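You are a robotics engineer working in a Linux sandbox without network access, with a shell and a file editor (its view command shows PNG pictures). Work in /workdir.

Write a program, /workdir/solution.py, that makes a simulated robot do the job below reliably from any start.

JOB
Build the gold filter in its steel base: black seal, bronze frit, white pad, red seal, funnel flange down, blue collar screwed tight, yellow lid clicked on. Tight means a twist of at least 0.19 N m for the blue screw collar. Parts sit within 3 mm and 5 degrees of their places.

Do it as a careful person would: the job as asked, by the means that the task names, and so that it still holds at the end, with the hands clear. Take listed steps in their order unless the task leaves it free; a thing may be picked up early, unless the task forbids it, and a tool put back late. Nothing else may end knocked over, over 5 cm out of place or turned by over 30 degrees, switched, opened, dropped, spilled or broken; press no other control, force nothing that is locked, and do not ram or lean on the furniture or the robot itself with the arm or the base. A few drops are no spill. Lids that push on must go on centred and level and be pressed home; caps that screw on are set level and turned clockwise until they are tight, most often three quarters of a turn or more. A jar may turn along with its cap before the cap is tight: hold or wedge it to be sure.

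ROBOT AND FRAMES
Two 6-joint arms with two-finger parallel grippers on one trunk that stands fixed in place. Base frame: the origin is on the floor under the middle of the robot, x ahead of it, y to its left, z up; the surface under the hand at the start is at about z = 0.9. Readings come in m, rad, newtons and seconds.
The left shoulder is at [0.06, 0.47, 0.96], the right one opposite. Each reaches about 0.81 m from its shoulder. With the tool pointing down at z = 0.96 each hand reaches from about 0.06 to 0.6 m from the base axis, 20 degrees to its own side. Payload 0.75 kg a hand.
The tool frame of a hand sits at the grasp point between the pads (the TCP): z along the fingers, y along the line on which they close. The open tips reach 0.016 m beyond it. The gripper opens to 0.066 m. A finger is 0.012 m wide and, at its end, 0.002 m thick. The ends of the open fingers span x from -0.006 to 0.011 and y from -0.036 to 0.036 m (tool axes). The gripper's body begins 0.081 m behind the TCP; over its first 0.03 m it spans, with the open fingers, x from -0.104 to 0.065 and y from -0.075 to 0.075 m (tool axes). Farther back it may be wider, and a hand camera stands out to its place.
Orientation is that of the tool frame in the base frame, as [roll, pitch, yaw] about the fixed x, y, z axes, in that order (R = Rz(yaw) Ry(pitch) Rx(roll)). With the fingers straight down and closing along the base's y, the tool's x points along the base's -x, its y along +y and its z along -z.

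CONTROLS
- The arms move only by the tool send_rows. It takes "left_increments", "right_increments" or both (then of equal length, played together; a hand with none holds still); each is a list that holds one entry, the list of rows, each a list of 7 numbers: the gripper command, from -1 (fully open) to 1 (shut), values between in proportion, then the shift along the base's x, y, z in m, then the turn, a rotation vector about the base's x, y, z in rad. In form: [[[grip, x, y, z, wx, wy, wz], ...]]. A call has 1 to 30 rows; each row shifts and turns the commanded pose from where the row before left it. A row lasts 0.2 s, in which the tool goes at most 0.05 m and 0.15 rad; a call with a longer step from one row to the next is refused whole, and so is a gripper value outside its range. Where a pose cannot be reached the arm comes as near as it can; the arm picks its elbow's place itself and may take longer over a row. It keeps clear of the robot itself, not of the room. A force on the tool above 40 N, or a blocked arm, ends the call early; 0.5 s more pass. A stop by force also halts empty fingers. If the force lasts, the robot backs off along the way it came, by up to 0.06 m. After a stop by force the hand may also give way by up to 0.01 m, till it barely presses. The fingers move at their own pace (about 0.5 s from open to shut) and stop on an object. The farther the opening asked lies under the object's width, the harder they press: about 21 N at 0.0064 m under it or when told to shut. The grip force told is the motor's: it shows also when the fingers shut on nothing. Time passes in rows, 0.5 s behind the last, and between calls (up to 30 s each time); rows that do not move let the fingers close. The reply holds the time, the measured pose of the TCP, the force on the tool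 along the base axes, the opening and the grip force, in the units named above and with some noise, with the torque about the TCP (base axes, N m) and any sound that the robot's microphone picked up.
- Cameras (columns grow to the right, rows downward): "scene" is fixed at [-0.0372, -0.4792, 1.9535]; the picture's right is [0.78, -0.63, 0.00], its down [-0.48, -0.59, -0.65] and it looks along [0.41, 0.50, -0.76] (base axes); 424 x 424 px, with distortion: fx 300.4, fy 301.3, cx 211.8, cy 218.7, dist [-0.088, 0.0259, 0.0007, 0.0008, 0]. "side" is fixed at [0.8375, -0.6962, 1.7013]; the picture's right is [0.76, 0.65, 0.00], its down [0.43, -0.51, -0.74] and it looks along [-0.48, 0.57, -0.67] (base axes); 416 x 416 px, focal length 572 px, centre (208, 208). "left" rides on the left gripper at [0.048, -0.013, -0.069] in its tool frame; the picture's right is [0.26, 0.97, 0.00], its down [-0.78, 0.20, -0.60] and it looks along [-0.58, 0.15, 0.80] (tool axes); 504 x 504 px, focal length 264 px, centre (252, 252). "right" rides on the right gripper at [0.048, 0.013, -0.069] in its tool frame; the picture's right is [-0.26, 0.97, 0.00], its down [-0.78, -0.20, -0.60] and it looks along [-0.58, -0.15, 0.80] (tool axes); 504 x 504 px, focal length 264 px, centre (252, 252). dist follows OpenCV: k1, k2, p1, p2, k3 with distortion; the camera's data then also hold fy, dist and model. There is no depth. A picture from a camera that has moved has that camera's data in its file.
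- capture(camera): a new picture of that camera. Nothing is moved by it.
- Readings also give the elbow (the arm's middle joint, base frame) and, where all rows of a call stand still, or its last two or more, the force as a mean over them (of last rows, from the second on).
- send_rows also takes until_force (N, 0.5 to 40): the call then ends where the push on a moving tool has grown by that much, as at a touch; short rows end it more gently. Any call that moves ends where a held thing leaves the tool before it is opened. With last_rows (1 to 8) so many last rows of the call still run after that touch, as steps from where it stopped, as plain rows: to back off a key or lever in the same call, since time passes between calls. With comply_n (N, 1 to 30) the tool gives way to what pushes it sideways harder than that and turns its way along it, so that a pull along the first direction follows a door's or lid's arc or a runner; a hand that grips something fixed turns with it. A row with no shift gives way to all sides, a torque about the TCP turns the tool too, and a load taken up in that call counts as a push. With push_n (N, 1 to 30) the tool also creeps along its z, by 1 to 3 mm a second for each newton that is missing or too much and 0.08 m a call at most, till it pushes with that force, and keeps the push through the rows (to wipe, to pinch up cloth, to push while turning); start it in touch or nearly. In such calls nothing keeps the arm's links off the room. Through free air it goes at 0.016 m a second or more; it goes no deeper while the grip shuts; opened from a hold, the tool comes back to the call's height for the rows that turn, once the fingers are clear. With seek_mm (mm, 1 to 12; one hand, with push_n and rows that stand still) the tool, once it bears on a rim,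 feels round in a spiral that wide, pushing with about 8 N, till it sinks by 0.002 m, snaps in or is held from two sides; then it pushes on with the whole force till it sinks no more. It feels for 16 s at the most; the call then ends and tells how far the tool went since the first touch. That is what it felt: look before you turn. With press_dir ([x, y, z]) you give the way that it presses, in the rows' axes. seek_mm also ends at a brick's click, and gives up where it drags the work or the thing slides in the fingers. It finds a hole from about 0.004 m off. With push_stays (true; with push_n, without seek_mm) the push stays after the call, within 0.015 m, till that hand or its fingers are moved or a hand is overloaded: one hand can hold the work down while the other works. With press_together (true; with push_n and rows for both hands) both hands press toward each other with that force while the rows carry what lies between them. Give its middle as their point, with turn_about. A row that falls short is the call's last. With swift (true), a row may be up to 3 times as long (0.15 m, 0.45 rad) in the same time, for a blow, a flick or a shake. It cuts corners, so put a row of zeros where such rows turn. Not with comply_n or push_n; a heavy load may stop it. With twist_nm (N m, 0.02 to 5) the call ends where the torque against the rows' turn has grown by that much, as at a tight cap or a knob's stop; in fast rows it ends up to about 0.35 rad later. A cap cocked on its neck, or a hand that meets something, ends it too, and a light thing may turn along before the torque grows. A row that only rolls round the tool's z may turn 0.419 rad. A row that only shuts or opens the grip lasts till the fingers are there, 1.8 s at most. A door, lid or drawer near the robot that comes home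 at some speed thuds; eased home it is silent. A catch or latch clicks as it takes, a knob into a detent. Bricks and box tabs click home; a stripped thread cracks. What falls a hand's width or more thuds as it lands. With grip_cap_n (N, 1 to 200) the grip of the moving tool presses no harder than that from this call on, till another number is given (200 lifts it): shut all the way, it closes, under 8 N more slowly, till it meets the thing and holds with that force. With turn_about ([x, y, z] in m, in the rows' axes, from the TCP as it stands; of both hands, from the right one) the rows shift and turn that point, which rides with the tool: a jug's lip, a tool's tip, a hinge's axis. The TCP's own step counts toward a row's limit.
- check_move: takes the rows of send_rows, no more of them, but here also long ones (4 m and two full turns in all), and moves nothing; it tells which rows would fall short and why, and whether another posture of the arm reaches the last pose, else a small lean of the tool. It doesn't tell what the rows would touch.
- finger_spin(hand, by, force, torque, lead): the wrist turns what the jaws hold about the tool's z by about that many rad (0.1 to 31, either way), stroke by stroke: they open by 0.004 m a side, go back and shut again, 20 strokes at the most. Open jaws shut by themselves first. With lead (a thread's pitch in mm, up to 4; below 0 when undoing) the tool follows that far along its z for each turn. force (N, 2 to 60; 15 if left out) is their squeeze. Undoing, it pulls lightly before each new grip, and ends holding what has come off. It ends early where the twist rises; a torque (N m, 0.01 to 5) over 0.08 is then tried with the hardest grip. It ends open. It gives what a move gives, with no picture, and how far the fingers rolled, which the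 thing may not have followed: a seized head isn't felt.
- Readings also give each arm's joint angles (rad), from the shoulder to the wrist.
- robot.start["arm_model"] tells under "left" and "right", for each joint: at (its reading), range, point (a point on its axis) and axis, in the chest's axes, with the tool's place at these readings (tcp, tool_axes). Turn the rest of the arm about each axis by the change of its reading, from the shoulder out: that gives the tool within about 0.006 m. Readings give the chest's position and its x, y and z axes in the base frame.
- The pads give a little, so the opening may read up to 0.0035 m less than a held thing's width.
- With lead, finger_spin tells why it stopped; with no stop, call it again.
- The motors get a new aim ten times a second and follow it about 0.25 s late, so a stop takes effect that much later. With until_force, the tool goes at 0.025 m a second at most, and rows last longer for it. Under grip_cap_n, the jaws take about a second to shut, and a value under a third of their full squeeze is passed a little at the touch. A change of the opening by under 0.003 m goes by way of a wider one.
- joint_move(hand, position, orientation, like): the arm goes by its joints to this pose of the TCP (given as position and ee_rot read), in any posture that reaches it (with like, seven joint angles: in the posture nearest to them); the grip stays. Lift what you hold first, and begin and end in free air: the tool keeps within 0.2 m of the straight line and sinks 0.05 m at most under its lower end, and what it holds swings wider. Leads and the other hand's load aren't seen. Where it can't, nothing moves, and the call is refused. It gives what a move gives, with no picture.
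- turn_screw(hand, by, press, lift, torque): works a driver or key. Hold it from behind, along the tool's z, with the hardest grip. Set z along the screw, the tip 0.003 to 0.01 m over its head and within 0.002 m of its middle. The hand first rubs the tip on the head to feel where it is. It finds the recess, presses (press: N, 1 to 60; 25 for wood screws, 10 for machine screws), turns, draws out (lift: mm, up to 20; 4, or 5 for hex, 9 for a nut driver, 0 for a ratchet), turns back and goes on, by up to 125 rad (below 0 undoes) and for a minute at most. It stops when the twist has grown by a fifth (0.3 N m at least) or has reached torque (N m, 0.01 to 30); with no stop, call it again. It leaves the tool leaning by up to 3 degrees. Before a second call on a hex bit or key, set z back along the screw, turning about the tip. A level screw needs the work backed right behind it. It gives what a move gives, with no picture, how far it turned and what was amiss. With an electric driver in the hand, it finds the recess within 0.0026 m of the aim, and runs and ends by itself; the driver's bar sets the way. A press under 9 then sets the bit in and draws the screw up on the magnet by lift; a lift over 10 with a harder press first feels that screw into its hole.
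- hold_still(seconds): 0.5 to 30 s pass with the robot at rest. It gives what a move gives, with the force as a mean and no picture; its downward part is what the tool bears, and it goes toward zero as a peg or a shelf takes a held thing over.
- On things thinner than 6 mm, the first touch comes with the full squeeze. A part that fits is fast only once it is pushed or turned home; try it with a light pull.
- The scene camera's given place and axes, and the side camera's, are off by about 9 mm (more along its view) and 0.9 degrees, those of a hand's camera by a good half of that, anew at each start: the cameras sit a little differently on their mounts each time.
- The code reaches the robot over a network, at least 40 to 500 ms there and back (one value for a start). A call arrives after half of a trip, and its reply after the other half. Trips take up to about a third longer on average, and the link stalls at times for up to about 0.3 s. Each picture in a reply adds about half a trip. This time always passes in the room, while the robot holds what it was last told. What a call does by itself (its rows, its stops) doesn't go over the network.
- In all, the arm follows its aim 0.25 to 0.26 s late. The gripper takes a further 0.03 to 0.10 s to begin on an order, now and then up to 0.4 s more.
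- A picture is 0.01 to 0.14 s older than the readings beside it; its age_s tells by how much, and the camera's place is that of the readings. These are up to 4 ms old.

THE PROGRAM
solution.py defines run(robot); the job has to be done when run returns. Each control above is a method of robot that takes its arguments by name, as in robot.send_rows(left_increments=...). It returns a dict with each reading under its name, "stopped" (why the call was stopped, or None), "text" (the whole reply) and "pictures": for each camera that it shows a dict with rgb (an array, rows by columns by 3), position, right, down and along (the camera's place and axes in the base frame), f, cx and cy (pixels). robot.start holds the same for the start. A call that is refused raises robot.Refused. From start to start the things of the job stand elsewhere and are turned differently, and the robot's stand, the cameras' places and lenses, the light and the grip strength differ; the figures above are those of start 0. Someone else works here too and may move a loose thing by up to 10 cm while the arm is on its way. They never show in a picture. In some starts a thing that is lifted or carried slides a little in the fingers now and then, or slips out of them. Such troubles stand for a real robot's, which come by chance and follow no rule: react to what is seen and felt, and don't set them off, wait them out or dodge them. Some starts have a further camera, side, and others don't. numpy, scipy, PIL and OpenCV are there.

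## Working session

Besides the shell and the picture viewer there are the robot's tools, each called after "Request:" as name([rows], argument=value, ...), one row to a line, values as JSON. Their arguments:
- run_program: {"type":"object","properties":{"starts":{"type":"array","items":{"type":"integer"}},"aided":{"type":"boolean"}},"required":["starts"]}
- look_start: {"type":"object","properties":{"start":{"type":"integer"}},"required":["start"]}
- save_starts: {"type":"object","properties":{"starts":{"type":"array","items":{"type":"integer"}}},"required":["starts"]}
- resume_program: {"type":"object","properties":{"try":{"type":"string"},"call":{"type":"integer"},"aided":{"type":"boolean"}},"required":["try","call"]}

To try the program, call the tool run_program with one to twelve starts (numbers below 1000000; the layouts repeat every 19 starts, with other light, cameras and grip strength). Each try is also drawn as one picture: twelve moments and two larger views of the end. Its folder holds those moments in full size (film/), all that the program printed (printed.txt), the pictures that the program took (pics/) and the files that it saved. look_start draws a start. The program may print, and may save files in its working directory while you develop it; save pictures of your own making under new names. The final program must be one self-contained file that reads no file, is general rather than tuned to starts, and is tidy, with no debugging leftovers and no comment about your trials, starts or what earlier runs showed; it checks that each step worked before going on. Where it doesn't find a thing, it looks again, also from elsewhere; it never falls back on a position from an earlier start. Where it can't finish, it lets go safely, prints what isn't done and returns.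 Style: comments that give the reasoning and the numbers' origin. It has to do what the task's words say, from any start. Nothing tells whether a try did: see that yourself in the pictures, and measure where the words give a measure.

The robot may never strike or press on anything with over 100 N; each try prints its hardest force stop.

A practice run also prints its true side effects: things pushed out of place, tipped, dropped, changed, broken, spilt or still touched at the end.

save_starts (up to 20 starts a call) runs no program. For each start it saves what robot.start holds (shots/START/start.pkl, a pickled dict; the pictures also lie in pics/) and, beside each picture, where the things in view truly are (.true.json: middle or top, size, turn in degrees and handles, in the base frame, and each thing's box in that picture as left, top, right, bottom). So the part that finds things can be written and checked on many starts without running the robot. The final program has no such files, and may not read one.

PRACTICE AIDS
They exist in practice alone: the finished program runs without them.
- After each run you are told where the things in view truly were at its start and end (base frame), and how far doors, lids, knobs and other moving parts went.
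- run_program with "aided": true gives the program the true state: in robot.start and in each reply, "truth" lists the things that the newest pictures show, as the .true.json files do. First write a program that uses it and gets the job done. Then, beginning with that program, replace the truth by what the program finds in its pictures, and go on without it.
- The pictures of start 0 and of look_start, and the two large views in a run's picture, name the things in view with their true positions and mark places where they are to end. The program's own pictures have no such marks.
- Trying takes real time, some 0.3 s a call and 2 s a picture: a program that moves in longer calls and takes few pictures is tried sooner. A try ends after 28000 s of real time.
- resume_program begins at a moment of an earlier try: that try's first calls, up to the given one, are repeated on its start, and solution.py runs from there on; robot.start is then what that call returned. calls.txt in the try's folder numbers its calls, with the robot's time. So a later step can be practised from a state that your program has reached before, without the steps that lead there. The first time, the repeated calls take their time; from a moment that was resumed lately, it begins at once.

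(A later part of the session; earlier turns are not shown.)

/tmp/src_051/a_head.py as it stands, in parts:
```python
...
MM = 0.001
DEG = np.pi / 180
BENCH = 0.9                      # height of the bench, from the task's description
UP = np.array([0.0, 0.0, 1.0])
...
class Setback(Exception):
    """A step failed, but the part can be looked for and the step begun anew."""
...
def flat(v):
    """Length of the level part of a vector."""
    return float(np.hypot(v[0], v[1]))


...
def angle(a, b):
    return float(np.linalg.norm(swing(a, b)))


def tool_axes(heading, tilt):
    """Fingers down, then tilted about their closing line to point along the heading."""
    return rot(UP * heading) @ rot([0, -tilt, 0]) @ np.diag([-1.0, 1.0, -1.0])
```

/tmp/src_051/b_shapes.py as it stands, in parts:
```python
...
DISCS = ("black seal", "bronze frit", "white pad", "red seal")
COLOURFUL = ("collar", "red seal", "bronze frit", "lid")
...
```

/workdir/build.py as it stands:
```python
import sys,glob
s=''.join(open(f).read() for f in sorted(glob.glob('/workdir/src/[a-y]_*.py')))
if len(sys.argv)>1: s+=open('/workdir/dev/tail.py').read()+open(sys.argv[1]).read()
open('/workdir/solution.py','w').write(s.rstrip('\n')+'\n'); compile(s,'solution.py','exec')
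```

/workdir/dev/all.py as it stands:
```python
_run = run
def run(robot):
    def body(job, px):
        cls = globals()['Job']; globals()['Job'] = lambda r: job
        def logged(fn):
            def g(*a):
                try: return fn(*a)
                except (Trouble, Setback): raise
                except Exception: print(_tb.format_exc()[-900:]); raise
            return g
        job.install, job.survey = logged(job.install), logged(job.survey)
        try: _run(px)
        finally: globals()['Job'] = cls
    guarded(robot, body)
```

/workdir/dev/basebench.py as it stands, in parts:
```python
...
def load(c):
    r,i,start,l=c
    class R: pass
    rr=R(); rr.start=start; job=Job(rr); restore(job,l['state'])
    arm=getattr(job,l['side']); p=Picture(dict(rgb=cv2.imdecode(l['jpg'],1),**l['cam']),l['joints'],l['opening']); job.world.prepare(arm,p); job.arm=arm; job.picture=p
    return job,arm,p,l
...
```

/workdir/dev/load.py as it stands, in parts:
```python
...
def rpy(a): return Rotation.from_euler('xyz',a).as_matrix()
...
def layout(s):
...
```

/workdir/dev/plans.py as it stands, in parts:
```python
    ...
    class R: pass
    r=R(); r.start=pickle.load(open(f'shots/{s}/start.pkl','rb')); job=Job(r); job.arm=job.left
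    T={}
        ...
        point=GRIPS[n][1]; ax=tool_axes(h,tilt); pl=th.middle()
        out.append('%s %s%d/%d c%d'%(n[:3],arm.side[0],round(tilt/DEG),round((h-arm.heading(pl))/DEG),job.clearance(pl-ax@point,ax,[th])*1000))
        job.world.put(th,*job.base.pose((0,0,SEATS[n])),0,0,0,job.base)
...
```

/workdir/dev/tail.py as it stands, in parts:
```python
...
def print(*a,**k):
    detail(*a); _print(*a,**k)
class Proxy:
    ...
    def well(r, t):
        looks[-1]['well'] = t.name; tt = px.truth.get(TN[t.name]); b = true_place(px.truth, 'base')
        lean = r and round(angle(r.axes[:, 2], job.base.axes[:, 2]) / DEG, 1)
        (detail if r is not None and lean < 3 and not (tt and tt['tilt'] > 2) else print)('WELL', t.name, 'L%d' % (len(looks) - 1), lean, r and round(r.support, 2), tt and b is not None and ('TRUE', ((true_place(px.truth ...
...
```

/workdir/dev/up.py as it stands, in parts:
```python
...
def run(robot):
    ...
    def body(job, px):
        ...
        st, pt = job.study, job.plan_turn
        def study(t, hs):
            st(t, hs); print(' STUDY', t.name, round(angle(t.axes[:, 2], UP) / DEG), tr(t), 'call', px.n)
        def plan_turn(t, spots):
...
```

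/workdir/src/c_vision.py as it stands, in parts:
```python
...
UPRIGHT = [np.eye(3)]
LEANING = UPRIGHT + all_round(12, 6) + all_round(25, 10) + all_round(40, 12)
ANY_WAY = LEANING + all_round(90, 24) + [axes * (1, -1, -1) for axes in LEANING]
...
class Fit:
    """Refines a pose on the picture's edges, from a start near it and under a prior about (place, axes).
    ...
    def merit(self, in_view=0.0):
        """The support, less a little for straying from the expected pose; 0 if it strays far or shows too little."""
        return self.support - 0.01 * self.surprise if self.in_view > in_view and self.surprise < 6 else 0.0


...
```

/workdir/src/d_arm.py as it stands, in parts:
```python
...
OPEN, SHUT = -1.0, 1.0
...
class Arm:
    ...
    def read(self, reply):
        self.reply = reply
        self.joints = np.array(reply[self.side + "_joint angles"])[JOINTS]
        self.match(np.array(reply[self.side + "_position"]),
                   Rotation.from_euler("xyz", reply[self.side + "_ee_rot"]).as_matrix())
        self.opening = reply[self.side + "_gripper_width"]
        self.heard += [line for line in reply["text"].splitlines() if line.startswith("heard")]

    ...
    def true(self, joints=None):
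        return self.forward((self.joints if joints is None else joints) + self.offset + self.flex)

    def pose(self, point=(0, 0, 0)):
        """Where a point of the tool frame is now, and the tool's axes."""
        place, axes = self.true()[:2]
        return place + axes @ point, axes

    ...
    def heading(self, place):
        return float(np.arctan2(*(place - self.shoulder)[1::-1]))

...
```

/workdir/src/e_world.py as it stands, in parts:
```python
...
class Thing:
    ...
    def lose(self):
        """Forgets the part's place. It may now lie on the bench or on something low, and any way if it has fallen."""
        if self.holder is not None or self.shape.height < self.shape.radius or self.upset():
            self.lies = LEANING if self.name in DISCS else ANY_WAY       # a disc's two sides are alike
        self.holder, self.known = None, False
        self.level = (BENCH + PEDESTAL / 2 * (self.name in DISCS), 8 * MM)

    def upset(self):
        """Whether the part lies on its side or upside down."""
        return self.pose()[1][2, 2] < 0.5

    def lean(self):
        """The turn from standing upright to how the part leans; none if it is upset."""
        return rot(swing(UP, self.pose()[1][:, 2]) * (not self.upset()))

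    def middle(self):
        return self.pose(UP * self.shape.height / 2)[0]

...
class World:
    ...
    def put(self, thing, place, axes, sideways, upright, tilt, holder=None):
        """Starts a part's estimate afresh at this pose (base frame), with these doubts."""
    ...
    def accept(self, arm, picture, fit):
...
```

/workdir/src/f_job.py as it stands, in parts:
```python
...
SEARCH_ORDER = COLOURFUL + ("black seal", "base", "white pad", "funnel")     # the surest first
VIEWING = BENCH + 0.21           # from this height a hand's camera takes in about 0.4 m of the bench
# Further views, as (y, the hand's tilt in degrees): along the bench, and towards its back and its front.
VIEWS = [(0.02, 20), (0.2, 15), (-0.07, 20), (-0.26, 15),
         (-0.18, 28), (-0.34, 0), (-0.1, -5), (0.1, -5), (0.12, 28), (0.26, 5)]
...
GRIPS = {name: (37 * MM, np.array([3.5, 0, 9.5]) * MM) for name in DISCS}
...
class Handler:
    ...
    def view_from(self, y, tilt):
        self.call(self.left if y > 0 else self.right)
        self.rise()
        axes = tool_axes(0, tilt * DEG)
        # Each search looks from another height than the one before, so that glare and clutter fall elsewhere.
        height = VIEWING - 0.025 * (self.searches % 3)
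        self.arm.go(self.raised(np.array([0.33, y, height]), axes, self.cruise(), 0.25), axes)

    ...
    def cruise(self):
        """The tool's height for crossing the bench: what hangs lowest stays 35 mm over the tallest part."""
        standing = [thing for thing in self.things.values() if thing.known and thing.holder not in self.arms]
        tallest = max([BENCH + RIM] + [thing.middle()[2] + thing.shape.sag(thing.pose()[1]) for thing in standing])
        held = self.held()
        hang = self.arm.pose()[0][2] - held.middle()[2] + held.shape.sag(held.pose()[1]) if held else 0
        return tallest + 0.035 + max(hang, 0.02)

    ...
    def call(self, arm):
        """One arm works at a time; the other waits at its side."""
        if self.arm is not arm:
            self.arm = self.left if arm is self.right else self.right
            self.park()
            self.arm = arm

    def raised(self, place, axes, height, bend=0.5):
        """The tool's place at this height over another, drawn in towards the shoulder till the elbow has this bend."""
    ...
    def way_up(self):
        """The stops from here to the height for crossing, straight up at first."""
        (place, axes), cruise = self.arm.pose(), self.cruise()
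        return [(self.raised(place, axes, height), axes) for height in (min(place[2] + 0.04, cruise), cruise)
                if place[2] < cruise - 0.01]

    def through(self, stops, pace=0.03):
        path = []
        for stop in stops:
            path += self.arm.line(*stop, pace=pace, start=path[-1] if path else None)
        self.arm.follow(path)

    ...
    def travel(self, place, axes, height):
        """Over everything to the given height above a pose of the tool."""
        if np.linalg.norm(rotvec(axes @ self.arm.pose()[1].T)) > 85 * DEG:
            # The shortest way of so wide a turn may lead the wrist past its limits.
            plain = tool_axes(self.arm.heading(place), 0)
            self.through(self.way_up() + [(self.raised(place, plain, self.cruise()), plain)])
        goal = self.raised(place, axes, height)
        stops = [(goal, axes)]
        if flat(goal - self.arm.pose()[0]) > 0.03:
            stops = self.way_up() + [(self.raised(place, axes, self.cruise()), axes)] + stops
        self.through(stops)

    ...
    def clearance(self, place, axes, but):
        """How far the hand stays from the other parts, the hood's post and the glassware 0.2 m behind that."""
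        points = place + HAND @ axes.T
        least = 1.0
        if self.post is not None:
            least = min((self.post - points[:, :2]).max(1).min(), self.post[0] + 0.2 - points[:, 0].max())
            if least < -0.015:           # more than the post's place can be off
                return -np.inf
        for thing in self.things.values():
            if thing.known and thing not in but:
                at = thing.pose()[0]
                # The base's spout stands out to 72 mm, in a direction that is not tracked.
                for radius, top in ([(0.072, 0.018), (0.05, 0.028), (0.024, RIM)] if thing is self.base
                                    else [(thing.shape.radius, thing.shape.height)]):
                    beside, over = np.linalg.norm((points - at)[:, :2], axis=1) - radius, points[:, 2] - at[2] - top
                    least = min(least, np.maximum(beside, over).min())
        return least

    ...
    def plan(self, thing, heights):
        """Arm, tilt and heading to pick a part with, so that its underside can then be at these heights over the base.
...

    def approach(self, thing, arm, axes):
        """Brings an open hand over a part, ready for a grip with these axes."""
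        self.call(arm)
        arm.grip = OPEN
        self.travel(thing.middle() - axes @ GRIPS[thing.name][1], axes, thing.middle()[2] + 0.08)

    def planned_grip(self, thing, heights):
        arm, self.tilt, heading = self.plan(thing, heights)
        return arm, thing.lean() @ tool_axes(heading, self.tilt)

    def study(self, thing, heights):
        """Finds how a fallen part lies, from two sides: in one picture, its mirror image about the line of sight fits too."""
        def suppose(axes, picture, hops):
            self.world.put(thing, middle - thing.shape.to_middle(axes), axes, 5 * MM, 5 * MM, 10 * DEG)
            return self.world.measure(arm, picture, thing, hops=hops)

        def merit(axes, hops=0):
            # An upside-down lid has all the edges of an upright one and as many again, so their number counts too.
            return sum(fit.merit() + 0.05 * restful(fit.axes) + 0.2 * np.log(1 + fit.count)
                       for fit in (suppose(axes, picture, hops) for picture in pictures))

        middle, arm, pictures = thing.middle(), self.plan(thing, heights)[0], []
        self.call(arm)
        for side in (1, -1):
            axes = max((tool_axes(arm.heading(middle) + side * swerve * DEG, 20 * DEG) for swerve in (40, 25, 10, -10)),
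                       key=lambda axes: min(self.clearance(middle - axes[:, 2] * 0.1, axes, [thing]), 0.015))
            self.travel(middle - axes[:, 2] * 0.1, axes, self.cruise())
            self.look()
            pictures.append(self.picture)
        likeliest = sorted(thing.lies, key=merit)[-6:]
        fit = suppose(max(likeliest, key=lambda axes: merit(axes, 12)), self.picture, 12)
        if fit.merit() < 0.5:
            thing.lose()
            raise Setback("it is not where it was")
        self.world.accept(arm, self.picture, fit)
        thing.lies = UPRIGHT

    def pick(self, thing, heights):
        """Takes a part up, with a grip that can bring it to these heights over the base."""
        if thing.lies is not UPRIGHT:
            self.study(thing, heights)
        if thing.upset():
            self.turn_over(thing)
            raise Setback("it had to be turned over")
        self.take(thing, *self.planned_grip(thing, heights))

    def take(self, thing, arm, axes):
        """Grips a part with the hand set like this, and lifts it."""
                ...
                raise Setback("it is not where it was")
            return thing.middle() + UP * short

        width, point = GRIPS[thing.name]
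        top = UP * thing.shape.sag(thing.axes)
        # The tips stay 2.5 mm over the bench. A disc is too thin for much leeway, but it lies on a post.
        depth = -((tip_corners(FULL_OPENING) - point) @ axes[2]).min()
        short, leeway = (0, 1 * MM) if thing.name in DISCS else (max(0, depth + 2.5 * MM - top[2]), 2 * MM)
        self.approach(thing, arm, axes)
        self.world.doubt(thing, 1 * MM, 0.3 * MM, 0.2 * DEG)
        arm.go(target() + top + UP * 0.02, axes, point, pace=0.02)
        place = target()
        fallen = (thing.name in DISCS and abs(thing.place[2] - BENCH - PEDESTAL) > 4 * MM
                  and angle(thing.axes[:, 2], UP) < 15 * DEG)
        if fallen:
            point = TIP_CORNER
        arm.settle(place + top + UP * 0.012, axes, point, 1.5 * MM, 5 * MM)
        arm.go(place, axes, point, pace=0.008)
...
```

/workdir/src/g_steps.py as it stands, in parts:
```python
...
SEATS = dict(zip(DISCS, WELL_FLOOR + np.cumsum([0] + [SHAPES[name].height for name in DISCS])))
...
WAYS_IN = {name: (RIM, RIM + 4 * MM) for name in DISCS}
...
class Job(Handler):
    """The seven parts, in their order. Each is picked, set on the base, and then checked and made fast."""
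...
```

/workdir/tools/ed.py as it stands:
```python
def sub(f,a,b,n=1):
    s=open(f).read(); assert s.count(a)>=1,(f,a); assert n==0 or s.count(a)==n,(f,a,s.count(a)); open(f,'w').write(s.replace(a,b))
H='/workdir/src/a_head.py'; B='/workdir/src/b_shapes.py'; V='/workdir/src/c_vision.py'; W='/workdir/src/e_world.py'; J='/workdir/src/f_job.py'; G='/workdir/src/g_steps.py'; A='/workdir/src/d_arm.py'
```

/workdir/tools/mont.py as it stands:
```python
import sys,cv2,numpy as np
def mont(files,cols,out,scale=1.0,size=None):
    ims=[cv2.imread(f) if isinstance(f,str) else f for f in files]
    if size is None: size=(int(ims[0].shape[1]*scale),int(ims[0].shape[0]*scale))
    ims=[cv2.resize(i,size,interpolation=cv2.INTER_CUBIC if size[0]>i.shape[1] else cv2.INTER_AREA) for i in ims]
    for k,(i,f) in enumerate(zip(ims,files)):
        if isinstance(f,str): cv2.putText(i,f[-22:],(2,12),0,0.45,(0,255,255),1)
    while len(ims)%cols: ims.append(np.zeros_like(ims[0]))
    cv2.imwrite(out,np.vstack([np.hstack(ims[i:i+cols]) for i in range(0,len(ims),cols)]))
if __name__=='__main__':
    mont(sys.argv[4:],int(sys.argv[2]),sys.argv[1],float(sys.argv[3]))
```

View /workdir/view/a.png

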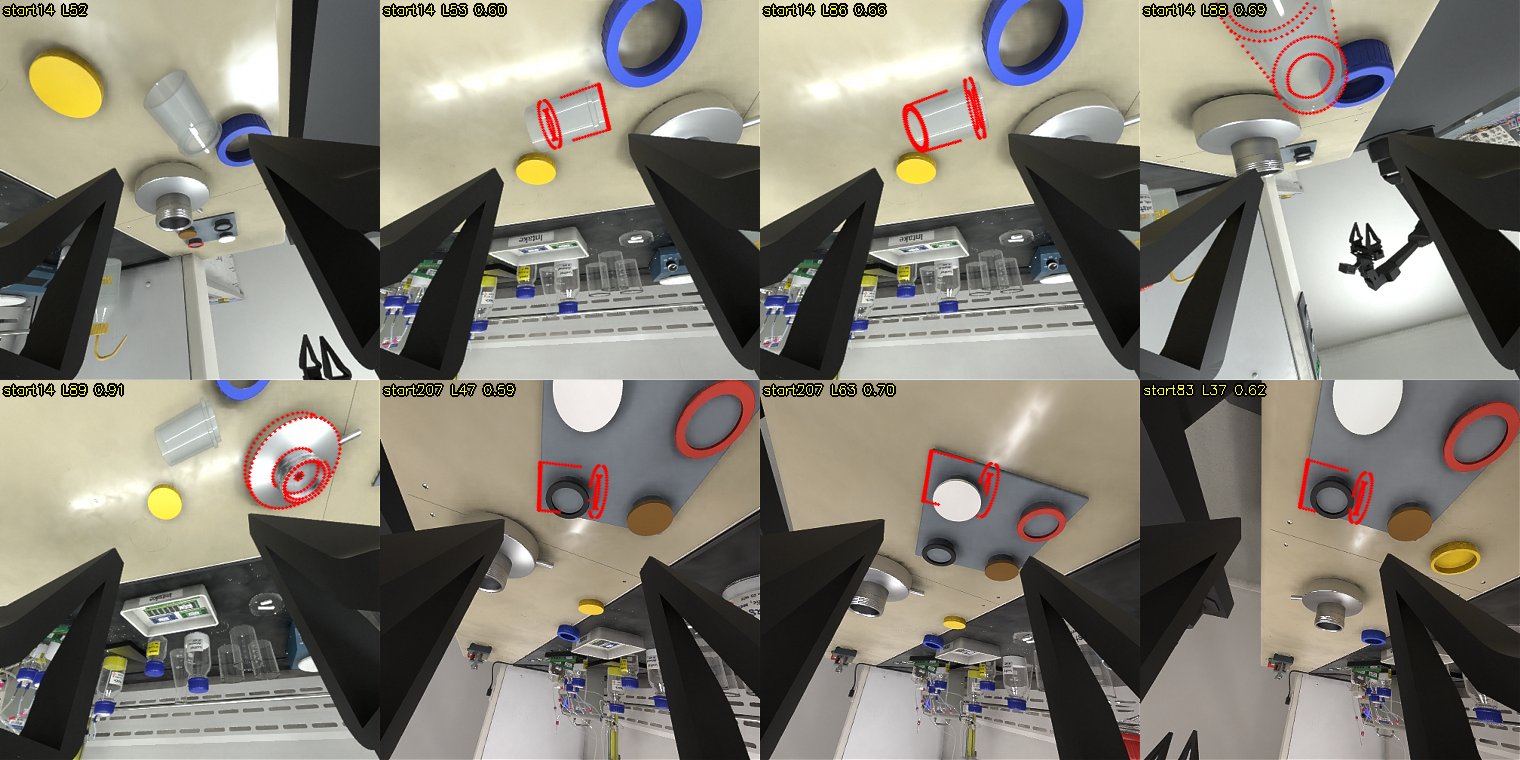

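```bash
cd /workdir; cat > /tmp/t.py <<'E'
exec(open('/workdir/dev/load.py').read())
np.set_printoptions(precision=2,suppress=True,linewidth=200)
for run,a,b in (('054_start207',227,231),('054_start83',179,183)):
    D=pickle.load(open(f'runs/{run}/log.pkl','rb')); print(run, D['looks'][-1]['state']['extra']['post'], D['looks'][-1]['state']['things']['funnel']['place'])
    for n,name,k,r in D['calls']:
        if a<=n<=b:
            s='left' if 'left_increments' in k else 'right'; R=rpy(r[s+'_ee_rot'])
            print(' ',n,s[0],len(k.get(s+'_increments',[[]])[0]),np.array(r[s+'_position']).round(3).tolist(),'head',round(np.arctan2(-R[0,1],R[1,1])/DEG),'tilt',round(angle(R[:,2],-UP)/DEG),np.array(r[s+'_joint angles'])[[0,1,3,4,5,6]],r[s+'_elbow'],r[s+'_wrist_force'],r[s+'_moment'],r['stopped'] and r['stopped'][:40])
            if r['stopped']: print(np.cumsum(np.array(k[s+'_increments'][0])[:,1:],0)[[5,10,12,-1]])
E
python /tmp/t.py
```

```text
054_start207 [0.52 0.31] [0.49 0.19 0.91]
  227 r 8 [0.327, -0.199, 1.101] head 1 tilt 10 [ 0.87  0.01  1.44 -0.14  1.59  0.83] [0.1001, -0.423, 1.26] [-2.3, -3.0, -2.2] [-0.08, 0.09, -0.03] None
  229 r 8 [0.242, -0.378, 1.145] head 27 tilt 1 [ 0.47 -0.47  1.74 -0.    1.87 -0.  ] [-0.0151, -0.5082, 1.2539] [2.5, 0.6, 2.3] [0.03, -0.09, 0.0] None
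  230 l 13 [0.461, 0.227, 1.011] head -72 tilt 26 [ 0.38  0.21  1.53  0.43  1.19 -0.98] [0.173, 0.425, 1.2408] [0.7, -0.9, -0.2] [0.04, -0.13, 0.04] stopped in row 13 (left hand): the force
[[ 0.11 -0.08 -0.07 -0.19 -0.13 -0.39]
 [ 0.22 -0.15 -0.13 -0.39 -0.26 -0.79]
 [ 0.24 -0.16 -0.17 -0.43 -0.28 -0.87]
 [ 0.24 -0.16 -0.17 -0.43 -0.28 -0.87]]
  231 l 1 [0.46, 0.227, 1.011] head -72 tilt 27 [ 0.38  0.21  1.53  0.43  1.19 -0.98] [0.173, 0.425, 1.2408] [0.6, -0.5, 0.8] [0.05, -0.1, 0.02] None
054_start83 [0.58 0.31] [0.59 0.25 0.93]
  179 r 8 [0.331, -0.207, 1.108] head 0 tilt 10 [ 0.83 -0.01  1.43 -0.12  1.61  0.82] [0.099, -0.4271, 1.26] [-2.8, -1.5, -2.2] [-0.05, 0.09, 0.03] None
  181 r 8 [0.24, -0.38, 1.144] head 25 tilt 2 [ 0.43 -0.49  1.76  0.03  1.85 -0.  ] [-0.0208, -0.5079, 1.2519] [2.1, 1.6, 2.0] [0.02, -0.11, -0.01] None
  182 l 14 [0.53, 0.233, 1.015] head -9 tilt 2 [0.46 0.72 0.62 0.01 1.84 0.3 ] [0.277, 0.361, 1.146] [3.8, -3.6, 4.6] [0.11, -0.39, 0.25] stopped in row 14 (left hand): the force
[[ 0.12 -0.06 -0.06  0.01  0.02  0.  ]
 [ 0.23 -0.12 -0.12  0.02  0.03  0.  ]
 [ 0.28 -0.14 -0.14  0.02  0.04  0.  ]
 [ 0.3  -0.15 -0.15  0.03  0.04  0.  ]]
  183 l 1 [0.53, 0.233, 1.015] head -9 tilt 2 [0.46 0.72 0.62 0.01 1.84 0.3 ] [0.277, 0.361, 1.146] [2.7, -1.7, 3.2] [0.07, -0.27, 0.23] None
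```

```bash
cd /workdir; cat > /tmp/p.py <<'E'
exec(open('/workdir/tools/ed.py').read())
sub(J,'''            if least < -0.015:           # more than the post's place can be off
''','''            if least < 0:
''')
sub(J,'''            # The shortest way of so wide a turn may lead the wrist past its limits.
            plain = tool_axes(self.arm.heading(place), 0)
            self.through(self.way_up() + [(self.raised(place, plain, self.cruise()), plain)])
''','''            # The shortest way of so wide a turn may lead the wrist past its limits, or the hand against the hood.
            front = np.r_[VIEWING_X, place[1:]]
            plain = tool_axes(self.arm.heading(front), 0)
            self.through(self.way_up() + [(self.raised(front, plain, self.cruise()), plain)])
''')
sub(J,'''VIEWING = BENCH + 0.21           # from this height a hand's camera takes in about 0.4 m of the bench
''','''VIEWING = BENCH + 0.21           # from this height a hand's camera takes in about 0.4 m of the bench
VIEWING_X = 0.33                 # over the bench's front half, clear of the hood
''')
sub(J,'np.array([0.33, y, height])','np.array([VIEWING_X, y, height])')
sub(J,'''        middle, arm, pictures = thing.middle(), self.plan(thing, heights)[0], []
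''','''        middle, pictures = thing.middle(), []
        arm = min(self.arms, key=lambda arm: flat(middle - arm.shoulder))
''')
sub(J,'''        likeliest = sorted(thing.lies, key=merit)[-6:]
        fit = suppose(max(likeliest, key=lambda axes: merit(axes, 12)), self.picture, 12)
        if fit.merit() < 0.5:
            thing.lose()
            raise Setback("it is not where it was")
        self.world.accept(arm, self.picture, fit)
''','''        best = max(sorted(thing.lies, key=merit)[-6:], key=lambda axes: merit(axes, 12))
        worse, better = sorted((suppose(best, picture, 12) for picture in pictures), key=Fit.merit)
        # Any grey corner may pass for the funnel from one side. The other parts may be hidden from one.
        if (worse if thing.shape.clear else better).merit() < 0.55:
            thing.lose()
            raise Setback("it is not where it was")
        self.world.accept(arm, self.picture, better)
''')
sub(J,'    def study(self, thing, heights):','    def study(self, thing):')
sub(J,'self.study(thing, heights)','self.study(thing)')
sub(J,'''        self.take(thing, *self.planned_grip(thing, heights))
''','''        arm, self.tilt, heading = self.plan(thing, heights)
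        self.take(thing, arm, thing.lean() @ tool_axes(heading, self.tilt))
''')
s=open(J).read()
a=s.index('    def approach(self'); b=s.index('    def study(self')
s=s[:a]+s[b:]
open(J,'w').write(s)
sub(J,'''        self.approach(thing, arm, axes)
''','''        self.call(arm)
        arm.grip = OPEN
        self.travel(thing.middle() - axes @ point, axes, thing.middle()[2] + 0.08)
''')
sub(W,'''        """Forgets the part's place. It may now lie on the bench or on something low, and any way if it has fallen."""
        if self.holder is not None or self.shape.height < self.shape.radius or self.upset():
            self.lies = LEANING if self.name in DISCS else ANY_WAY       # a disc's two sides are alike
''','''        """Forgets the part's place. It may now lie on the bench or on something low, and it may have fallen over.

        A lying funnel is easily mistaken, so it is sought that way only when it has been missed on the base as well.
        """
        if self.name in DISCS:
            self.lies = LEANING          # a disc's two sides are alike
        else:
            self.lies = ANY_WAY if self.name in COLOURFUL or isinstance(self.holder, Thing) else UPRIGHT
''')
sub('/workdir/dev/up.py','''def study(t, hs):
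            st(t, hs);''','''def study(t):
            st(t);''')
E
python /tmp/p.py; python dev/plans.py | cut -c1-150 | head -19; python build.py dev/all.py; cp -r src /tmp/src_055
```

```text
0 bla r12/0 c17 | bro r28/0 c19 | whi r24/0 c32 | red r36/0 c49 | fun r0/0 c32 | col r8/0 c89 | [r0 90] | lid r8/0 c29
1 bla l0/-15 c19 | bro l0/-15 c14 | whi l0/0 c36 | red l0/0 c58 | fun r16/0 c109 | col r20/0 c87 | [l0 90] | lid r20/15 c14
2 bla r16/0 c18 | bro r32/0 c18 | whi r24/0 c34 | red l36/0 c19 | fun r0/0 c30 | col r0/0 c83 | [r0 90] | lid r0/0 c26
3 bla l16/-15 c13 | bro l12/0 c24 | whi l12/0 c16 | red l12/0 c40 | fun r12/0 c23 | col r12/0 c70 | [r0 90] | lid r12/0 c30
4 bla l44/30 c15 | bro l44/30 c15 | whi l44/15 c52 | red l44/15 c62 | fun r16/0 c32 | col r20/0 c51 | [r12 80] | lid r24/0 c28
5 bla r4/0 c14 | bro r12/0 c28 | whi r20/0 c17 | red r28/0 c37 | fun r0/0 c39 | col r0/0 c34 | [r0 90] | lid r0/0 c45
6 bla l12/0 c15 | bro l12/0 c20 | whi l12/0 c18 | red l12/0 c96 | fun r24/0 c43 | col r28/0 c65 | [l8 70] | lid r28/0 c163
7 bla l32/-15 c17 | bro l32/-15 c19 | whi l32/0 c30 | red l32/0 c73 | fun l36/0 c33 | col r20/0 c60 | [r8 90] | lid l40/0 c22
8 bla l16/0 c16 | bro l16/0 c19 | whi l16/0 c19 | red l16/0 c75 | fun r8/0 c41 | col l28/0 c7 | [r0 90] | lid r12/0 c103
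9 bla l28/30 c15 | bro l28/-30 c14 | whi l28/0 c51 | red l28/0 c83 | fun l32/0 c68 | col r36/0 c19 | [r28 60] | lid r36/0 c110
10 bla r20/0 c15 | bro l24/0 c14 | whi l24/0 c32 | red l24/50 c29 | fun r0/0 c29 | col r0/0 c75 | [r0 90] | lid r0/0 c14
11 bla l24/-15 c16 | bro l24/-15 c15 | whi l24/0 c38 | red l24/0 c41 | fun r16/0 c16 | col r20/0 c42 | [r8 60] | lid r20/0 c161
12 bla l24/-15 c15 | bro r20/0 c34 | whi l24/0 c45 | red l24/0 c65 | fun l24/0 c72 | col r0/0 c27 | [r0 90] | lid r4/0 c24
13 bla r12/-15 c15 | bro r16/0 c27 | whi r32/0 c14 | red r32/0 c44 | fun r12/0 c42 | col r16/0 c97 | [r0 90] | lid r24/0 c3
14 bla r12/0 c15 | bro r20/0 c32 | whi r28/0 c17 | red l36/0 c18 | fun r0/0 c26 | col r0/-15 c22 | [r0 90] | lid r0/0 c37
15 bla r24/0 c19 | bro l28/0 c18 | whi l28/0 c22 | red l28/0 c113 | fun r0/0 c28 | col r4/0 c56 | [r0 90] | lid l32/0 c46
16 bla r20/0 c17 | bro l36/-15 c21 | whi l36/0 c26 | red l36/0 c50 | fun r24/0 c20 | col r28/0 c25 | [r16 60] | lid r28/0 c106
17 bla l8/-15 c13 | bro l8/0 c21 | whi l8/0 c18 | red l8/50 c20 | fun r20/0 c31 | col r24/0 c50 | [l4 90] | lid r24/0 c61
18 bla l0/15 c14 | bro l0/0 c32 | whi l0/15 c18 | red l0/0 c111 | fun r16/0 c63 | col r20/0 c140 | [l0 90] | lid r20/0 c18
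```

```bash
cd /workdir; cat > /tmp/t.py <<'E'
exec(open('/workdir/dev/load.py').read())
import os
SW={}
for s in range(19):
    for f in glob.glob(f'/workdir/shots/{s}/pics/*.true.json'):
        for t in json.load(open(f))['things']:
            if t['name']=='hood light switch': SW[s]=np.array(t['centre'][:2])
            if t['name']=='waste bottle' and s not in SW: SW[s]=np.array(t['centre'][:2])+(-0.206,0.235)
E=[]
for d in sorted(glob.glob('runs/0[3-5]*')):
    if not os.path.exists(d+'/marks.pkl'): continue
    try: M=pickle.load(open(d+'/marks.pkl','rb'))
    except Exception as e: continue
    s=int(d.split('start')[1]); ks=[k for k in M if k!='start']
    if not ks: continue
    p=M[ks[0]]['state']['extra'].get('post','x')
    if isinstance(p,str): continue
    if p is None: print(d,None); continue
    e=(p-SW[s%19]-(0.014,-0.05))*1000; E.append(e)
    if abs(e).max()>18: print(d,e.round())
E=np.array(E); print(len(E),np.percentile(E,[0,5,50,95,100],axis=0).round())
E
python /tmp/t.py
```

```text
runs/030_start18 [ -4. -74.]Traceback (most recent call last):
  File "/tmp/t.py", line 19, in <module>
    e=(p-SW[s%19]-(0.014,-0.05))*1000; E.append(e)
         ~~^^^^^^
KeyError: 15
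```

```bash
cd /workdir; sed -i 's/^    if p is None: print(d,None); continue/    if p is None or s%19 not in SW: print(d,p); continue/' /tmp/t.py; python /tmp/t.py
```

```text
runs/030_start18 [ -4. -74.]
runs/031_start15 [0.523 0.237]
runs/031_start46 [0.538 0.24 ]
runs/034_start18 [ -4. -71.]
runs/035_start39 [ -4. -72.]
runs/035_start44 [0.577 0.303]
runs/036_start47 [0.529 0.267]
runs/036_start53 [0.523 0.24 ]
runs/037_start56 [ -4. -59.]
runs/037_start58 [ -4. -42.]
runs/038_start63 [0.571 0.303]
runs/038_start65 [0.541 0.243]
runs/038_start66 [0.529 0.285]
runs/039_start70 [ 20. -20.]
runs/039_start72 [0.523 0.24 ]
runs/039_start74 [ -0. -36.]
runs/040_start70 [ 20. -20.]
runs/040_start75 [  2. -53.]
runs/040_start77 [ -4. -36.]
runs/041_start82 [0.574 0.303]
runs/041_start84 [0.538 0.243]
runs/041_start85 [0.526 0.285]
runs/043_start47 [0.529 0.27 ]
runs/043_start82 [0.574 0.303]
runs/043_start84 [0.538 0.243]
runs/045_start103 [0.541 0.243]
runs/046_start103 [0.541 0.243]
runs/046_start104 [0.52  0.297]
runs/046_start110 [0.52  0.249]
runs/046_start47 [0.529 0.27 ]
runs/048_start205 [0.523 0.24 ]
runs/049_start104 [0.52 0.3 ]
runs/050_start47 [0.529 0.27 ]
runs/050_start82 [0.574 0.303]
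runs/050_start84 [0.541 0.243]
100 [[-16. -74.]
 [ -6. -43.]
 [  2.   2.]
 [  8.  13.]
 [ 20.  15.]]
```

```bash
cd /workdir; cat > /tmp/t.py <<'E'
exec(open('/workdir/dev/load.py').read())
for s,off in ((18,(-4,-74)),(1,(-4,-72)),(13,(20,-20)),(17,(-4,-60)),(7,(-16,-60)),(4,(-16,-60)),(2,(-16,-60)),(10,(-16,-60)),(12,(-16,-60)),(3,(-16,-60)),(11,(-16,-60)),(14,(-16,-60))):
    class R: pass
    r=R(); r.start=pickle.load(open(f'shots/{s}/start.pkl','rb')); job=Job(r); job.arm=job.left
    T={}
    for f in glob.glob(f'/workdir/shots/{s}/pics/*.true.json'):
        for t in json.load(open(f))['things']: T[t['name']]=t
    for n,c in layout(s).items(): job.world.put(job.things[n],c,np.eye(3),0,0,0)
    sw=T.get('hood light switch',{}).get('centre')
    if not sw: continue
    job.post=np.array(sw[:2])+(0.014,-0.05)+np.array(off)*MM
    out=[]
    for n in SEATS:
        th=job.things[n]; lo,en=WAYS_IN[n]
        try: arm,tilt,h=job.plan(th,(lo,en+.02)); job.arm=arm
        except Trouble: out.append(n+' TROUBLE'); continue
        point=GRIPS[n][1]; ax=tool_axes(h,tilt); pl=th.middle()
        out.append('%s %s%d/%d c%d'%(n[:3],arm.side[0],round(tilt/DEG),round((h-arm.heading(pl))/DEG),job.clearance(pl-ax@point,ax,[th])*1000))
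        job.world.put(th,*job.base.pose((0,0,SEATS[n])),0,0,0,job.base)
    print(s,' | '.join(out))
E
python /tmp/t.py
```

```text
17 bla l8/-15 c13 | bro l4/-30 c16 | whi l8/0 c18 | red l44/30 c18 | fun r20/0 c31 | col r24/0 c50 | lid r24/0 c61
7 bla l32/-15 c17 | bro l32/-15 c19 | whi l32/0 c30 | red l32/0 c46 | fun l36/30 c22 | col r20/0 c60 | lid l40/0 c22
4 bla l44/30 c15 | bro l44/30 c15 | whi l44/15 c52 | red l44/15 c46 | fun r16/0 c32 | col r20/0 c51 | lid r24/0 c28
2 bla r16/0 c18 | bro r32/0 c18 | whi r24/0 c34 | red l40/50 c18 | fun r0/0 c30 | col r0/0 c83 | lid r0/0 c26
10 bla r20/0 c15 | bro r28/0 c26 | whi l24/0 c26 | red r48/0 c13 | fun r0/0 c29 | col r0/0 c75 | lid r0/0 c14
3 bla l16/-15 c13 | bro l12/0 c24 | whi l12/0 c16 | red l12/0 c18 | fun r12/0 c23 | col r12/0 c70 | lid r12/0 c30
11 bla l24/-15 c16 | bro l24/-15 c15 | whi l24/0 c38 | red l28/-15 c15 | fun r16/0 c16 | col r20/0 c42 | lid r20/0 c161
14 bla r12/0 c15 | bro r20/0 c32 | whi r28/0 c17 | red r40/0 c19 | fun r0/0 c26 | col r0/-15 c22 | lid r0/0 c37
```

Request:
run_program(starts=[205,206,207,200,300,301,302,303])

```text
start 205: the program ran to its end; ended at 639 s after 378 calls; force stops 0; side effects: none; picture: runs/055_start205/film.png
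truly, at the start (base frame, m): steel filter base middle [0.389, -0.08, 0.93], turned -121.0 degrees; black seal middle [0.341, 0.088, 0.916], turned -84.0 degrees; bronze frit middle [0.413, 0.096, 0.917], turned -84.0 degrees; white filter pad middle [0.333, 0.16, 0.916], turned -84.0 degrees; red seal middle [0.405, 0.168, 0.916], turned -84.0 degrees; clear filter funnel middle [0.378, -0.212, 0.93], turned 13.0 degrees; blue screw collar middle [0.521, -0.216, 0.91], turned 57.0 degrees; yellow funnel lid middle [0.499, 0.057, 0.906], turned -87.0 degrees; disc rest middle [0.373, 0.128, 0.907], turned -84.0 degrees; hood light switch middle [0.509, 0.3, 1.3], turned to 14.0 degrees (shut -14.0, open 14.0); waste bottle cap middle [0.715, 0.065, 1.064], turned -90.0 degrees
truly, at the end (base frame, m): steel filter base middle [0.387, -0.088, 0.93], turned -129.0 degrees; black seal middle [0.378, -0.08, 0.945], turned -103.0 degrees; bronze frit middle [0.378, -0.081, 0.949], turned -109.0 degrees; white filter pad middle [0.378, -0.081, 0.952], turned -89.0 degrees; red seal middle [0.378, -0.081, 0.955], turned -111.0 degrees; clear filter funnel middle [0.378, -0.081, 0.986], turned 18.0 degrees; blue screw collar middle [0.378, -0.081, 0.96], turned 68.0 degrees; yellow funnel lid middle [0.378, -0.081, 1.014], turned -104.0 degrees; hood light switch middle [0.509, 0.3, 1.3], turned to 14.0 degrees (shut -14.0, open 14.0); disc rest middle [0.373, 0.126, 0.907], turned -84.0 degrees
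truly, parts that move: hood light switch turns from -14 (shut) to 14 (open) degrees: 14 at the start, 14 to 14 on the way, 14 at the end; left waste cupboard door turns from 0 (shut) to 108 (open) degrees: 0 at the start, 0 to 0 on the way, 0 at the end
collar: turned by 732 degrees, twist 0.37 N m
SLID lid call 338 [ 2.4 -0.1  2.8] 0
cpu 31

start 206: the program ran to its end; ended at 787 s after 469 calls; force stops 0; side effects: none; picture: runs/055_start206/film.png
truly, at the start (base frame, m): steel filter base middle [0.469, -0.046, 0.93], turned 96.0 degrees; black seal middle [0.365, 0.063, 0.916], turned -89.0 degrees; bronze frit middle [0.437, 0.064, 0.917], turned -89.0 degrees; white filter pad middle [0.364, 0.135, 0.916], turned -89.0 degrees; red seal middle [0.436, 0.136, 0.916], turned -89.0 degrees; clear filter funnel middle [0.355, -0.034, 0.93], turned -145.0 degrees; blue screw collar middle [0.475, -0.177, 0.91], turned 59.0 degrees; yellow funnel lid middle [0.346, -0.188, 0.906], turned 115.0 degrees; disc rest middle [0.401, 0.099, 0.907], turned -89.0 degrees
truly, at the end (base frame, m): steel filter base middle [0.466, -0.048, 0.93], turned 88.0 degrees; white filter pad middle [0.477, -0.048, 0.952], turned -99.0 degrees; red seal middle [0.477, -0.047, 0.955], turned -100.0 degrees; clear filter funnel middle [0.477, -0.048, 0.986], turned -162.0 degrees; blue screw collar middle [0.477, -0.048, 0.96], turned 52.0 degrees; yellow funnel lid middle [0.477, -0.048, 1.014], turned 117.0 degrees; disc rest middle [0.4, 0.097, 0.907], turned -89.0 degrees
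truly, parts that move: left waste cupboard door turns from 0 (shut) to 108 (open) degrees: 0 at the start, 0 to 0 on the way, 0 at the end; right waste cupboard door turns from 0 (shut) to 108 (open) degrees: 0 at the start, 0 to 0 on the way, 0 at the end
SLID bronze frit call 70 [ 1.5 -0.   2.2] 1
collar: turned by 734 degrees, twist 0.51 N m
cpu 27

start 207: the program ran to its end; ended at 636 s after 380 calls; force stops 0; side effects: none; picture: runs/055_start207/film.png
truly, at the start (base frame, m): steel filter base middle [0.393, 0.023, 0.93], turned -84.0 degrees; black seal middle [0.433, 0.133, 0.916], turned -77.0 degrees; bronze frit middle [0.503, 0.15, 0.917], turned -77.0 degrees; white filter pad middle [0.416, 0.203, 0.916], turned -77.0 degrees; red seal middle [0.486, 0.22, 0.916], turned -77.0 degrees; clear filter funnel middle [0.354, -0.117, 0.93], turned -66.0 degrees; blue screw collar middle [0.475, -0.285, 0.91], turned -139.0 degrees; yellow funnel lid middle [0.437, -0.162, 0.906], turned -76.0 degrees; disc rest middle [0.459, 0.176, 0.907], turned -77.0 degrees; hood light switch middle [0.509, 0.35, 1.3], turned to 14.0 degrees (shut -14.0, open 14.0); waste bottle cap middle [0.715, 0.115, 1.064], turned -90.0 degrees; waste bottle middle [0.715, 0.115, 0.986], turned -90.0 degrees
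truly, at the end (base frame, m): steel filter base middle [0.391, 0.025, 0.93], turned -87.0 degrees; black seal middle [0.38, 0.024, 0.945], turned -76.0 degrees; bronze frit middle [0.38, 0.025, 0.949], turned -98.0 degrees; white filter pad middle [0.38, 0.025, 0.952], turned -98.0 degrees; red seal middle [0.38, 0.025, 0.955], turned -154.0 degrees; clear filter funnel middle [0.38, 0.025, 0.986], turned -67.0 degrees; blue screw collar middle [0.38, 0.025, 0.96], turned -113.0 degrees; yellow funnel lid middle [0.38, 0.025, 1.014], turned -62.0 degrees; hood light switch middle [0.509, 0.35, 1.3], turned to 14.0 degrees (shut -14.0, open 14.0); disc rest middle [0.46, 0.176, 0.907], turned -77.0 degrees
truly, parts that move: hood light switch turns from -14 (shut) to 14 (open) degrees: 14 at the start, 14 to 14 on the way, 14 at the end; left waste cupboard door turns from 0 (shut) to 108 (open) degrees: 0 at the start, 0 to 0 on the way, 0 at the end
collar: turned by 725 degrees, twist 0.70 N m
SLID lid call 346 [1.1 0.  3.5] 3
cpu 30

start 200: the program ran to its end; ended at 642 s after 366 calls; force stops 0; side effects: none; picture: runs/055_start200/film.png
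truly, at the start (base frame, m): steel filter base middle [0.341, -0.081, 0.93], turned -80.0 degrees; black seal middle [0.365, 0.062, 0.916], turned -97.0 degrees; bronze frit middle [0.436, 0.053, 0.917], turned -97.0 degrees; white filter pad middle [0.374, 0.134, 0.916], turned -97.0 degrees; red seal middle [0.446, 0.124, 0.916], turned -97.0 degrees; clear filter funnel middle [0.281, -0.21, 0.93], turned -19.0 degrees; blue screw collar middle [0.312, -0.305, 0.91], turned 135.0 degrees; yellow funnel lid middle [0.41, -0.193, 0.906], turned -63.0 degrees; disc rest middle [0.405, 0.093, 0.907], turned -97.0 degrees; hood light switch middle [0.459, 0.25, 1.3], turned to 14.0 degrees (shut -14.0, open 14.0); waste bottle cap middle [0.665, 0.015, 1.064], turned -90.0 degrees; memory module middle [0.612, -0.345, 0.905], turned -85.0 degrees; waste bottle middle [0.665, 0.015, 0.986], turned -90.0 degrees; short stir bar middle [0.674, -0.135, 0.908], turned -82.0 degrees; wash bottle middle [0.676, 0.124, 1.005], turned -30.0 degrees
truly, at the end (base frame, m): steel filter base middle [0.343, -0.08, 0.93], turned -82.0 degrees; bronze frit middle [0.332, -0.082, 0.949], turned -115.0 degrees; white filter pad middle [0.332, -0.081, 0.952], turned -115.0 degrees; red seal middle [0.332, -0.081, 0.955], turned -172.0 degrees; clear filter funnel middle [0.332, -0.081, 0.986], turned -16.0 degrees; blue screw collar middle [0.332, -0.081, 0.96], turned 155.0 degrees; yellow funnel lid middle [0.332, -0.081, 1.014], turned -46.0 degrees; hood light switch middle [0.459, 0.25, 1.3], turned to 14.0 degrees (shut -14.0, open 14.0); disc rest middle [0.405, 0.093, 0.907], turned -97.0 degrees; memory module middle [0.612, -0.345, 0.905], turned -85.0 degrees
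truly, parts that move: hood light switch turns from -14 (shut) to 14 (open) degrees: 14 at the start, 14 to 14 on the way, 14 at the end; left waste cupboard door turns from 0 (shut) to 108 (open) degrees: 0 at the start, 0 to 0 on the way, 0 at the end
collar: turned by 718 degrees, twist 0.60 N m
cpu 24

start 300: the program ran to its end; ended at 564 s after 356 calls; force stops 0; side effects: none; picture: runs/055_start300/film.png
truly, at the start (base frame, m): steel filter base middle [0.389, -0.08, 0.93], turned -121.0 degrees; black seal middle [0.341, 0.088, 0.916], turned -84.0 degrees; bronze frit middle [0.413, 0.096, 0.917], turned -84.0 degrees; white filter pad middle [0.333, 0.16, 0.916], turned -84.0 degrees; red seal middle [0.405, 0.168, 0.916], turned -84.0 degrees; clear filter funnel middle [0.378, -0.212, 0.93], turned 13.0 degrees; blue screw collar middle [0.521, -0.216, 0.91], turned 57.0 degrees; yellow funnel lid middle [0.499, 0.057, 0.906], turned -87.0 degrees; disc rest middle [0.373, 0.128, 0.907], turned -84.0 degrees
truly, at the end (base frame, m): steel filter base middle [0.388, -0.084, 0.93], turned -129.0 degrees; bronze frit middle [0.378, -0.077, 0.949], turned -105.0 degrees; white filter pad middle [0.379, -0.078, 0.952], turned -103.0 degrees; red seal middle [0.379, -0.077, 0.955], turned -111.0 degrees; clear filter funnel middle [0.379, -0.077, 0.986], turned 17.0 degrees; blue screw collar middle [0.379, -0.077, 0.96], turned 56.0 degrees; yellow funnel lid middle [0.379, -0.077, 1.014], turned -103.0 degrees; disc rest middle [0.375, 0.126, 0.907], turned -84.0 degrees
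truly, parts that move: left waste cupboard door turns from 0 (shut) to 108 (open) degrees: 0 at the start, 0 to 0 on the way, 0 at the end
collar: turned by 744 degrees, twist 0.41 N m
cpu 25

start 301: the program ran to its end; ended at 596 s after 405 calls; force stops 0; side effects: none; picture: runs/055_start301/film.png
truly, at the start (base frame, m): steel filter base middle [0.469, -0.046, 0.93], turned 96.0 degrees; black seal middle [0.365, 0.063, 0.916], turned -89.0 degrees; bronze frit middle [0.437, 0.064, 0.917], turned -89.0 degrees; white filter pad middle [0.364, 0.135, 0.916], turned -89.0 degrees; red seal middle [0.436, 0.136, 0.916], turned -89.0 degrees; clear filter funnel middle [0.355, -0.034, 0.93], turned -145.0 degrees; blue screw collar middle [0.475, -0.177, 0.91], turned 59.0 degrees; yellow funnel lid middle [0.346, -0.188, 0.906], turned 115.0 degrees; disc rest middle [0.401, 0.099, 0.907], turned -89.0 degrees; hood light switch middle [0.509, 0.3, 1.3], turned to 14.0 degrees (shut -14.0, open 14.0); memory module middle [0.662, -0.295, 0.905], turned -85.0 degrees; waste bottle cap middle [0.715, 0.065, 1.064], turned -90.0 degrees
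truly, at the end (base frame, m): steel filter base middle [0.466, -0.049, 0.93], turned 91.0 degrees; black seal middle [0.477, -0.049, 0.945], turned -109.0 degrees; bronze frit middle [0.477, -0.049, 0.949], turned -83.0 degrees; white filter pad middle [0.477, -0.05, 0.952], turned -98.0 degrees; red seal middle [0.477, -0.049, 0.955], turned -103.0 degrees; clear filter funnel middle [0.477, -0.049, 0.986], turned -161.0 degrees; blue screw collar middle [0.477, -0.049, 0.96], turned 46.0 degrees; yellow funnel lid middle [0.477, -0.049, 1.014], turned 116.0 degrees; hood light switch middle [0.509, 0.3, 1.3], turned to 14.0 degrees (shut -14.0, open 14.0); disc rest middle [0.404, 0.098, 0.907], turned -89.0 degrees
truly, parts that move: hood light switch turns from -14 (shut) to 14 (open) degrees: 14 at the start, 14 to 14 on the way, 14 at the end; left waste cupboard door turns from 0 (shut) to 108 (open) degrees: 0 at the start, 0 to 0 on the way, 0 at the end
collar: turned by 740 degrees, twist 0.55 N m
cpu 27

start 302: the program ran to its end; ended at 421 s after 182 calls; force stops 0; side effects: none; picture: runs/055_start302/film.png
truly, at the start (base frame, m): steel filter base middle [0.393, 0.024, 0.93], turned -84.0 degrees; black seal middle [0.433, 0.133, 0.916], turned -77.0 degrees; bronze frit middle [0.503, 0.15, 0.917], turned -77.0 degrees; white filter pad middle [0.416, 0.203, 0.916], turned -77.0 degrees; red seal middle [0.486, 0.22, 0.916], turned -77.0 degrees; clear filter funnel middle [0.354, -0.117, 0.93], turned -66.0 degrees; blue screw collar middle [0.475, -0.285, 0.91], turned -139.0 degrees; yellow funnel lid middle [0.437, -0.162, 0.906], turned -76.0 degrees; disc rest middle [0.459, 0.176, 0.907], turned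 -77.0 degrees
truly, at the end (base frame, m): steel filter base middle [0.417, -0.033, 0.93], turned -84.0 degrees; black seal middle [0.436, 0.031, 0.901], turned 49.0 degrees; clear filter funnel middle [0.354, -0.117, 0.93], turned -66.0 degrees; blue screw collar middle [0.475, -0.285, 0.91], turned -139.0 degrees; yellow funnel lid middle [0.437, -0.162, 0.906], turned -76.0 degrees; disc rest middle [0.463, 0.173, 0.907], turned -74.0 degrees; steel thumb nut middle [0.38, -0.748, 0.982], turned -90.0 degrees
truly, parts that move: left waste cupboard door turns from 0 (shut) to 108 (open) degrees: 0 at the start, 0 to 0 on the way, 0 at the end
black seal: the base is not where it was; trying again
black seal: this grip does not reach the base; trying again
black seal: the fingers missed it; trying again
black seal: it is not where it was; trying again
black seal: it is not where it was; trying again
black seal: it is not where it was; trying again
black seal: it is not where it was; trying again
black seal: it is not where it was; trying again
black seal: it is not where it was; trying again
black seal: it is not where it was; trying again
black seal: it is not where it was; trying again
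black seal: it is not where it was; trying again
Stopped: the black seal could not be put in place. Not done: black seal, bronze frit, white pad, red seal, funnel, collar, lid.
cpu 50

start 303: the program ran to its end; ended at 537 s after 327 calls; force stops 0; side effects: none; picture: runs/055_start303/film.png
truly, at the start (base frame, m): steel filter base middle [0.325, 0.042, 0.93], turned -70.0 degrees; black seal middle [0.363, 0.192, 0.916], turned -65.0 degrees; bronze frit middle [0.428, 0.222, 0.917], turned -65.0 degrees; white filter pad middle [0.332, 0.257, 0.916], turned -65.0 degrees; red seal middle [0.397, 0.287, 0.916], turned -65.0 degrees; clear filter funnel middle [0.27, -0.134, 0.93], turned -29.0 degrees; blue screw collar middle [0.393, -0.237, 0.91], turned 149.0 degrees; yellow funnel lid middle [0.455, -0.001, 0.906], turned 67.0 degrees; disc rest middle [0.38, 0.239, 0.907], turned -65.0 degrees; waste bottle cap middle [0.665, 0.165, 1.064], turned -90.0 degrees; waste bottle middle [0.665, 0.165, 0.986], turned -90.0 degrees; memory module middle [0.612, -0.195, 0.905], turned -85.0 degrees; wash bottle middle [0.676, 0.275, 1.005], turned -30.0 degrees
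truly, at the end (base frame, m): steel filter base middle [0.326, 0.042, 0.93], turned -75.0 degrees; red seal middle [0.316, 0.039, 0.955], turned -101.0 degrees; clear filter funnel middle [0.316, 0.04, 0.986], turned -26.0 degrees; blue screw collar middle [0.316, 0.039, 0.96], turned 170.0 degrees; yellow funnel lid middle [0.316, 0.04, 1.014], turned 57.0 degrees; disc rest middle [0.38, 0.239, 0.907], turned -65.0 degrees
truly, parts that move: left waste cupboard door turns from 0 (shut) to 108 (open) degrees: 0 at the start, 0 to 0 on the way, 0 at the end; right waste cupboard door turns from 0 (shut) to 108 (open) degrees: 0 at the start, 0 to 0 on the way, 0 at the end
SLID funnel call 145 [ 2.3 -0.2 -2.9] 2
collar: turned by 725 degrees, twist 0.65 N m
cpu 26
```

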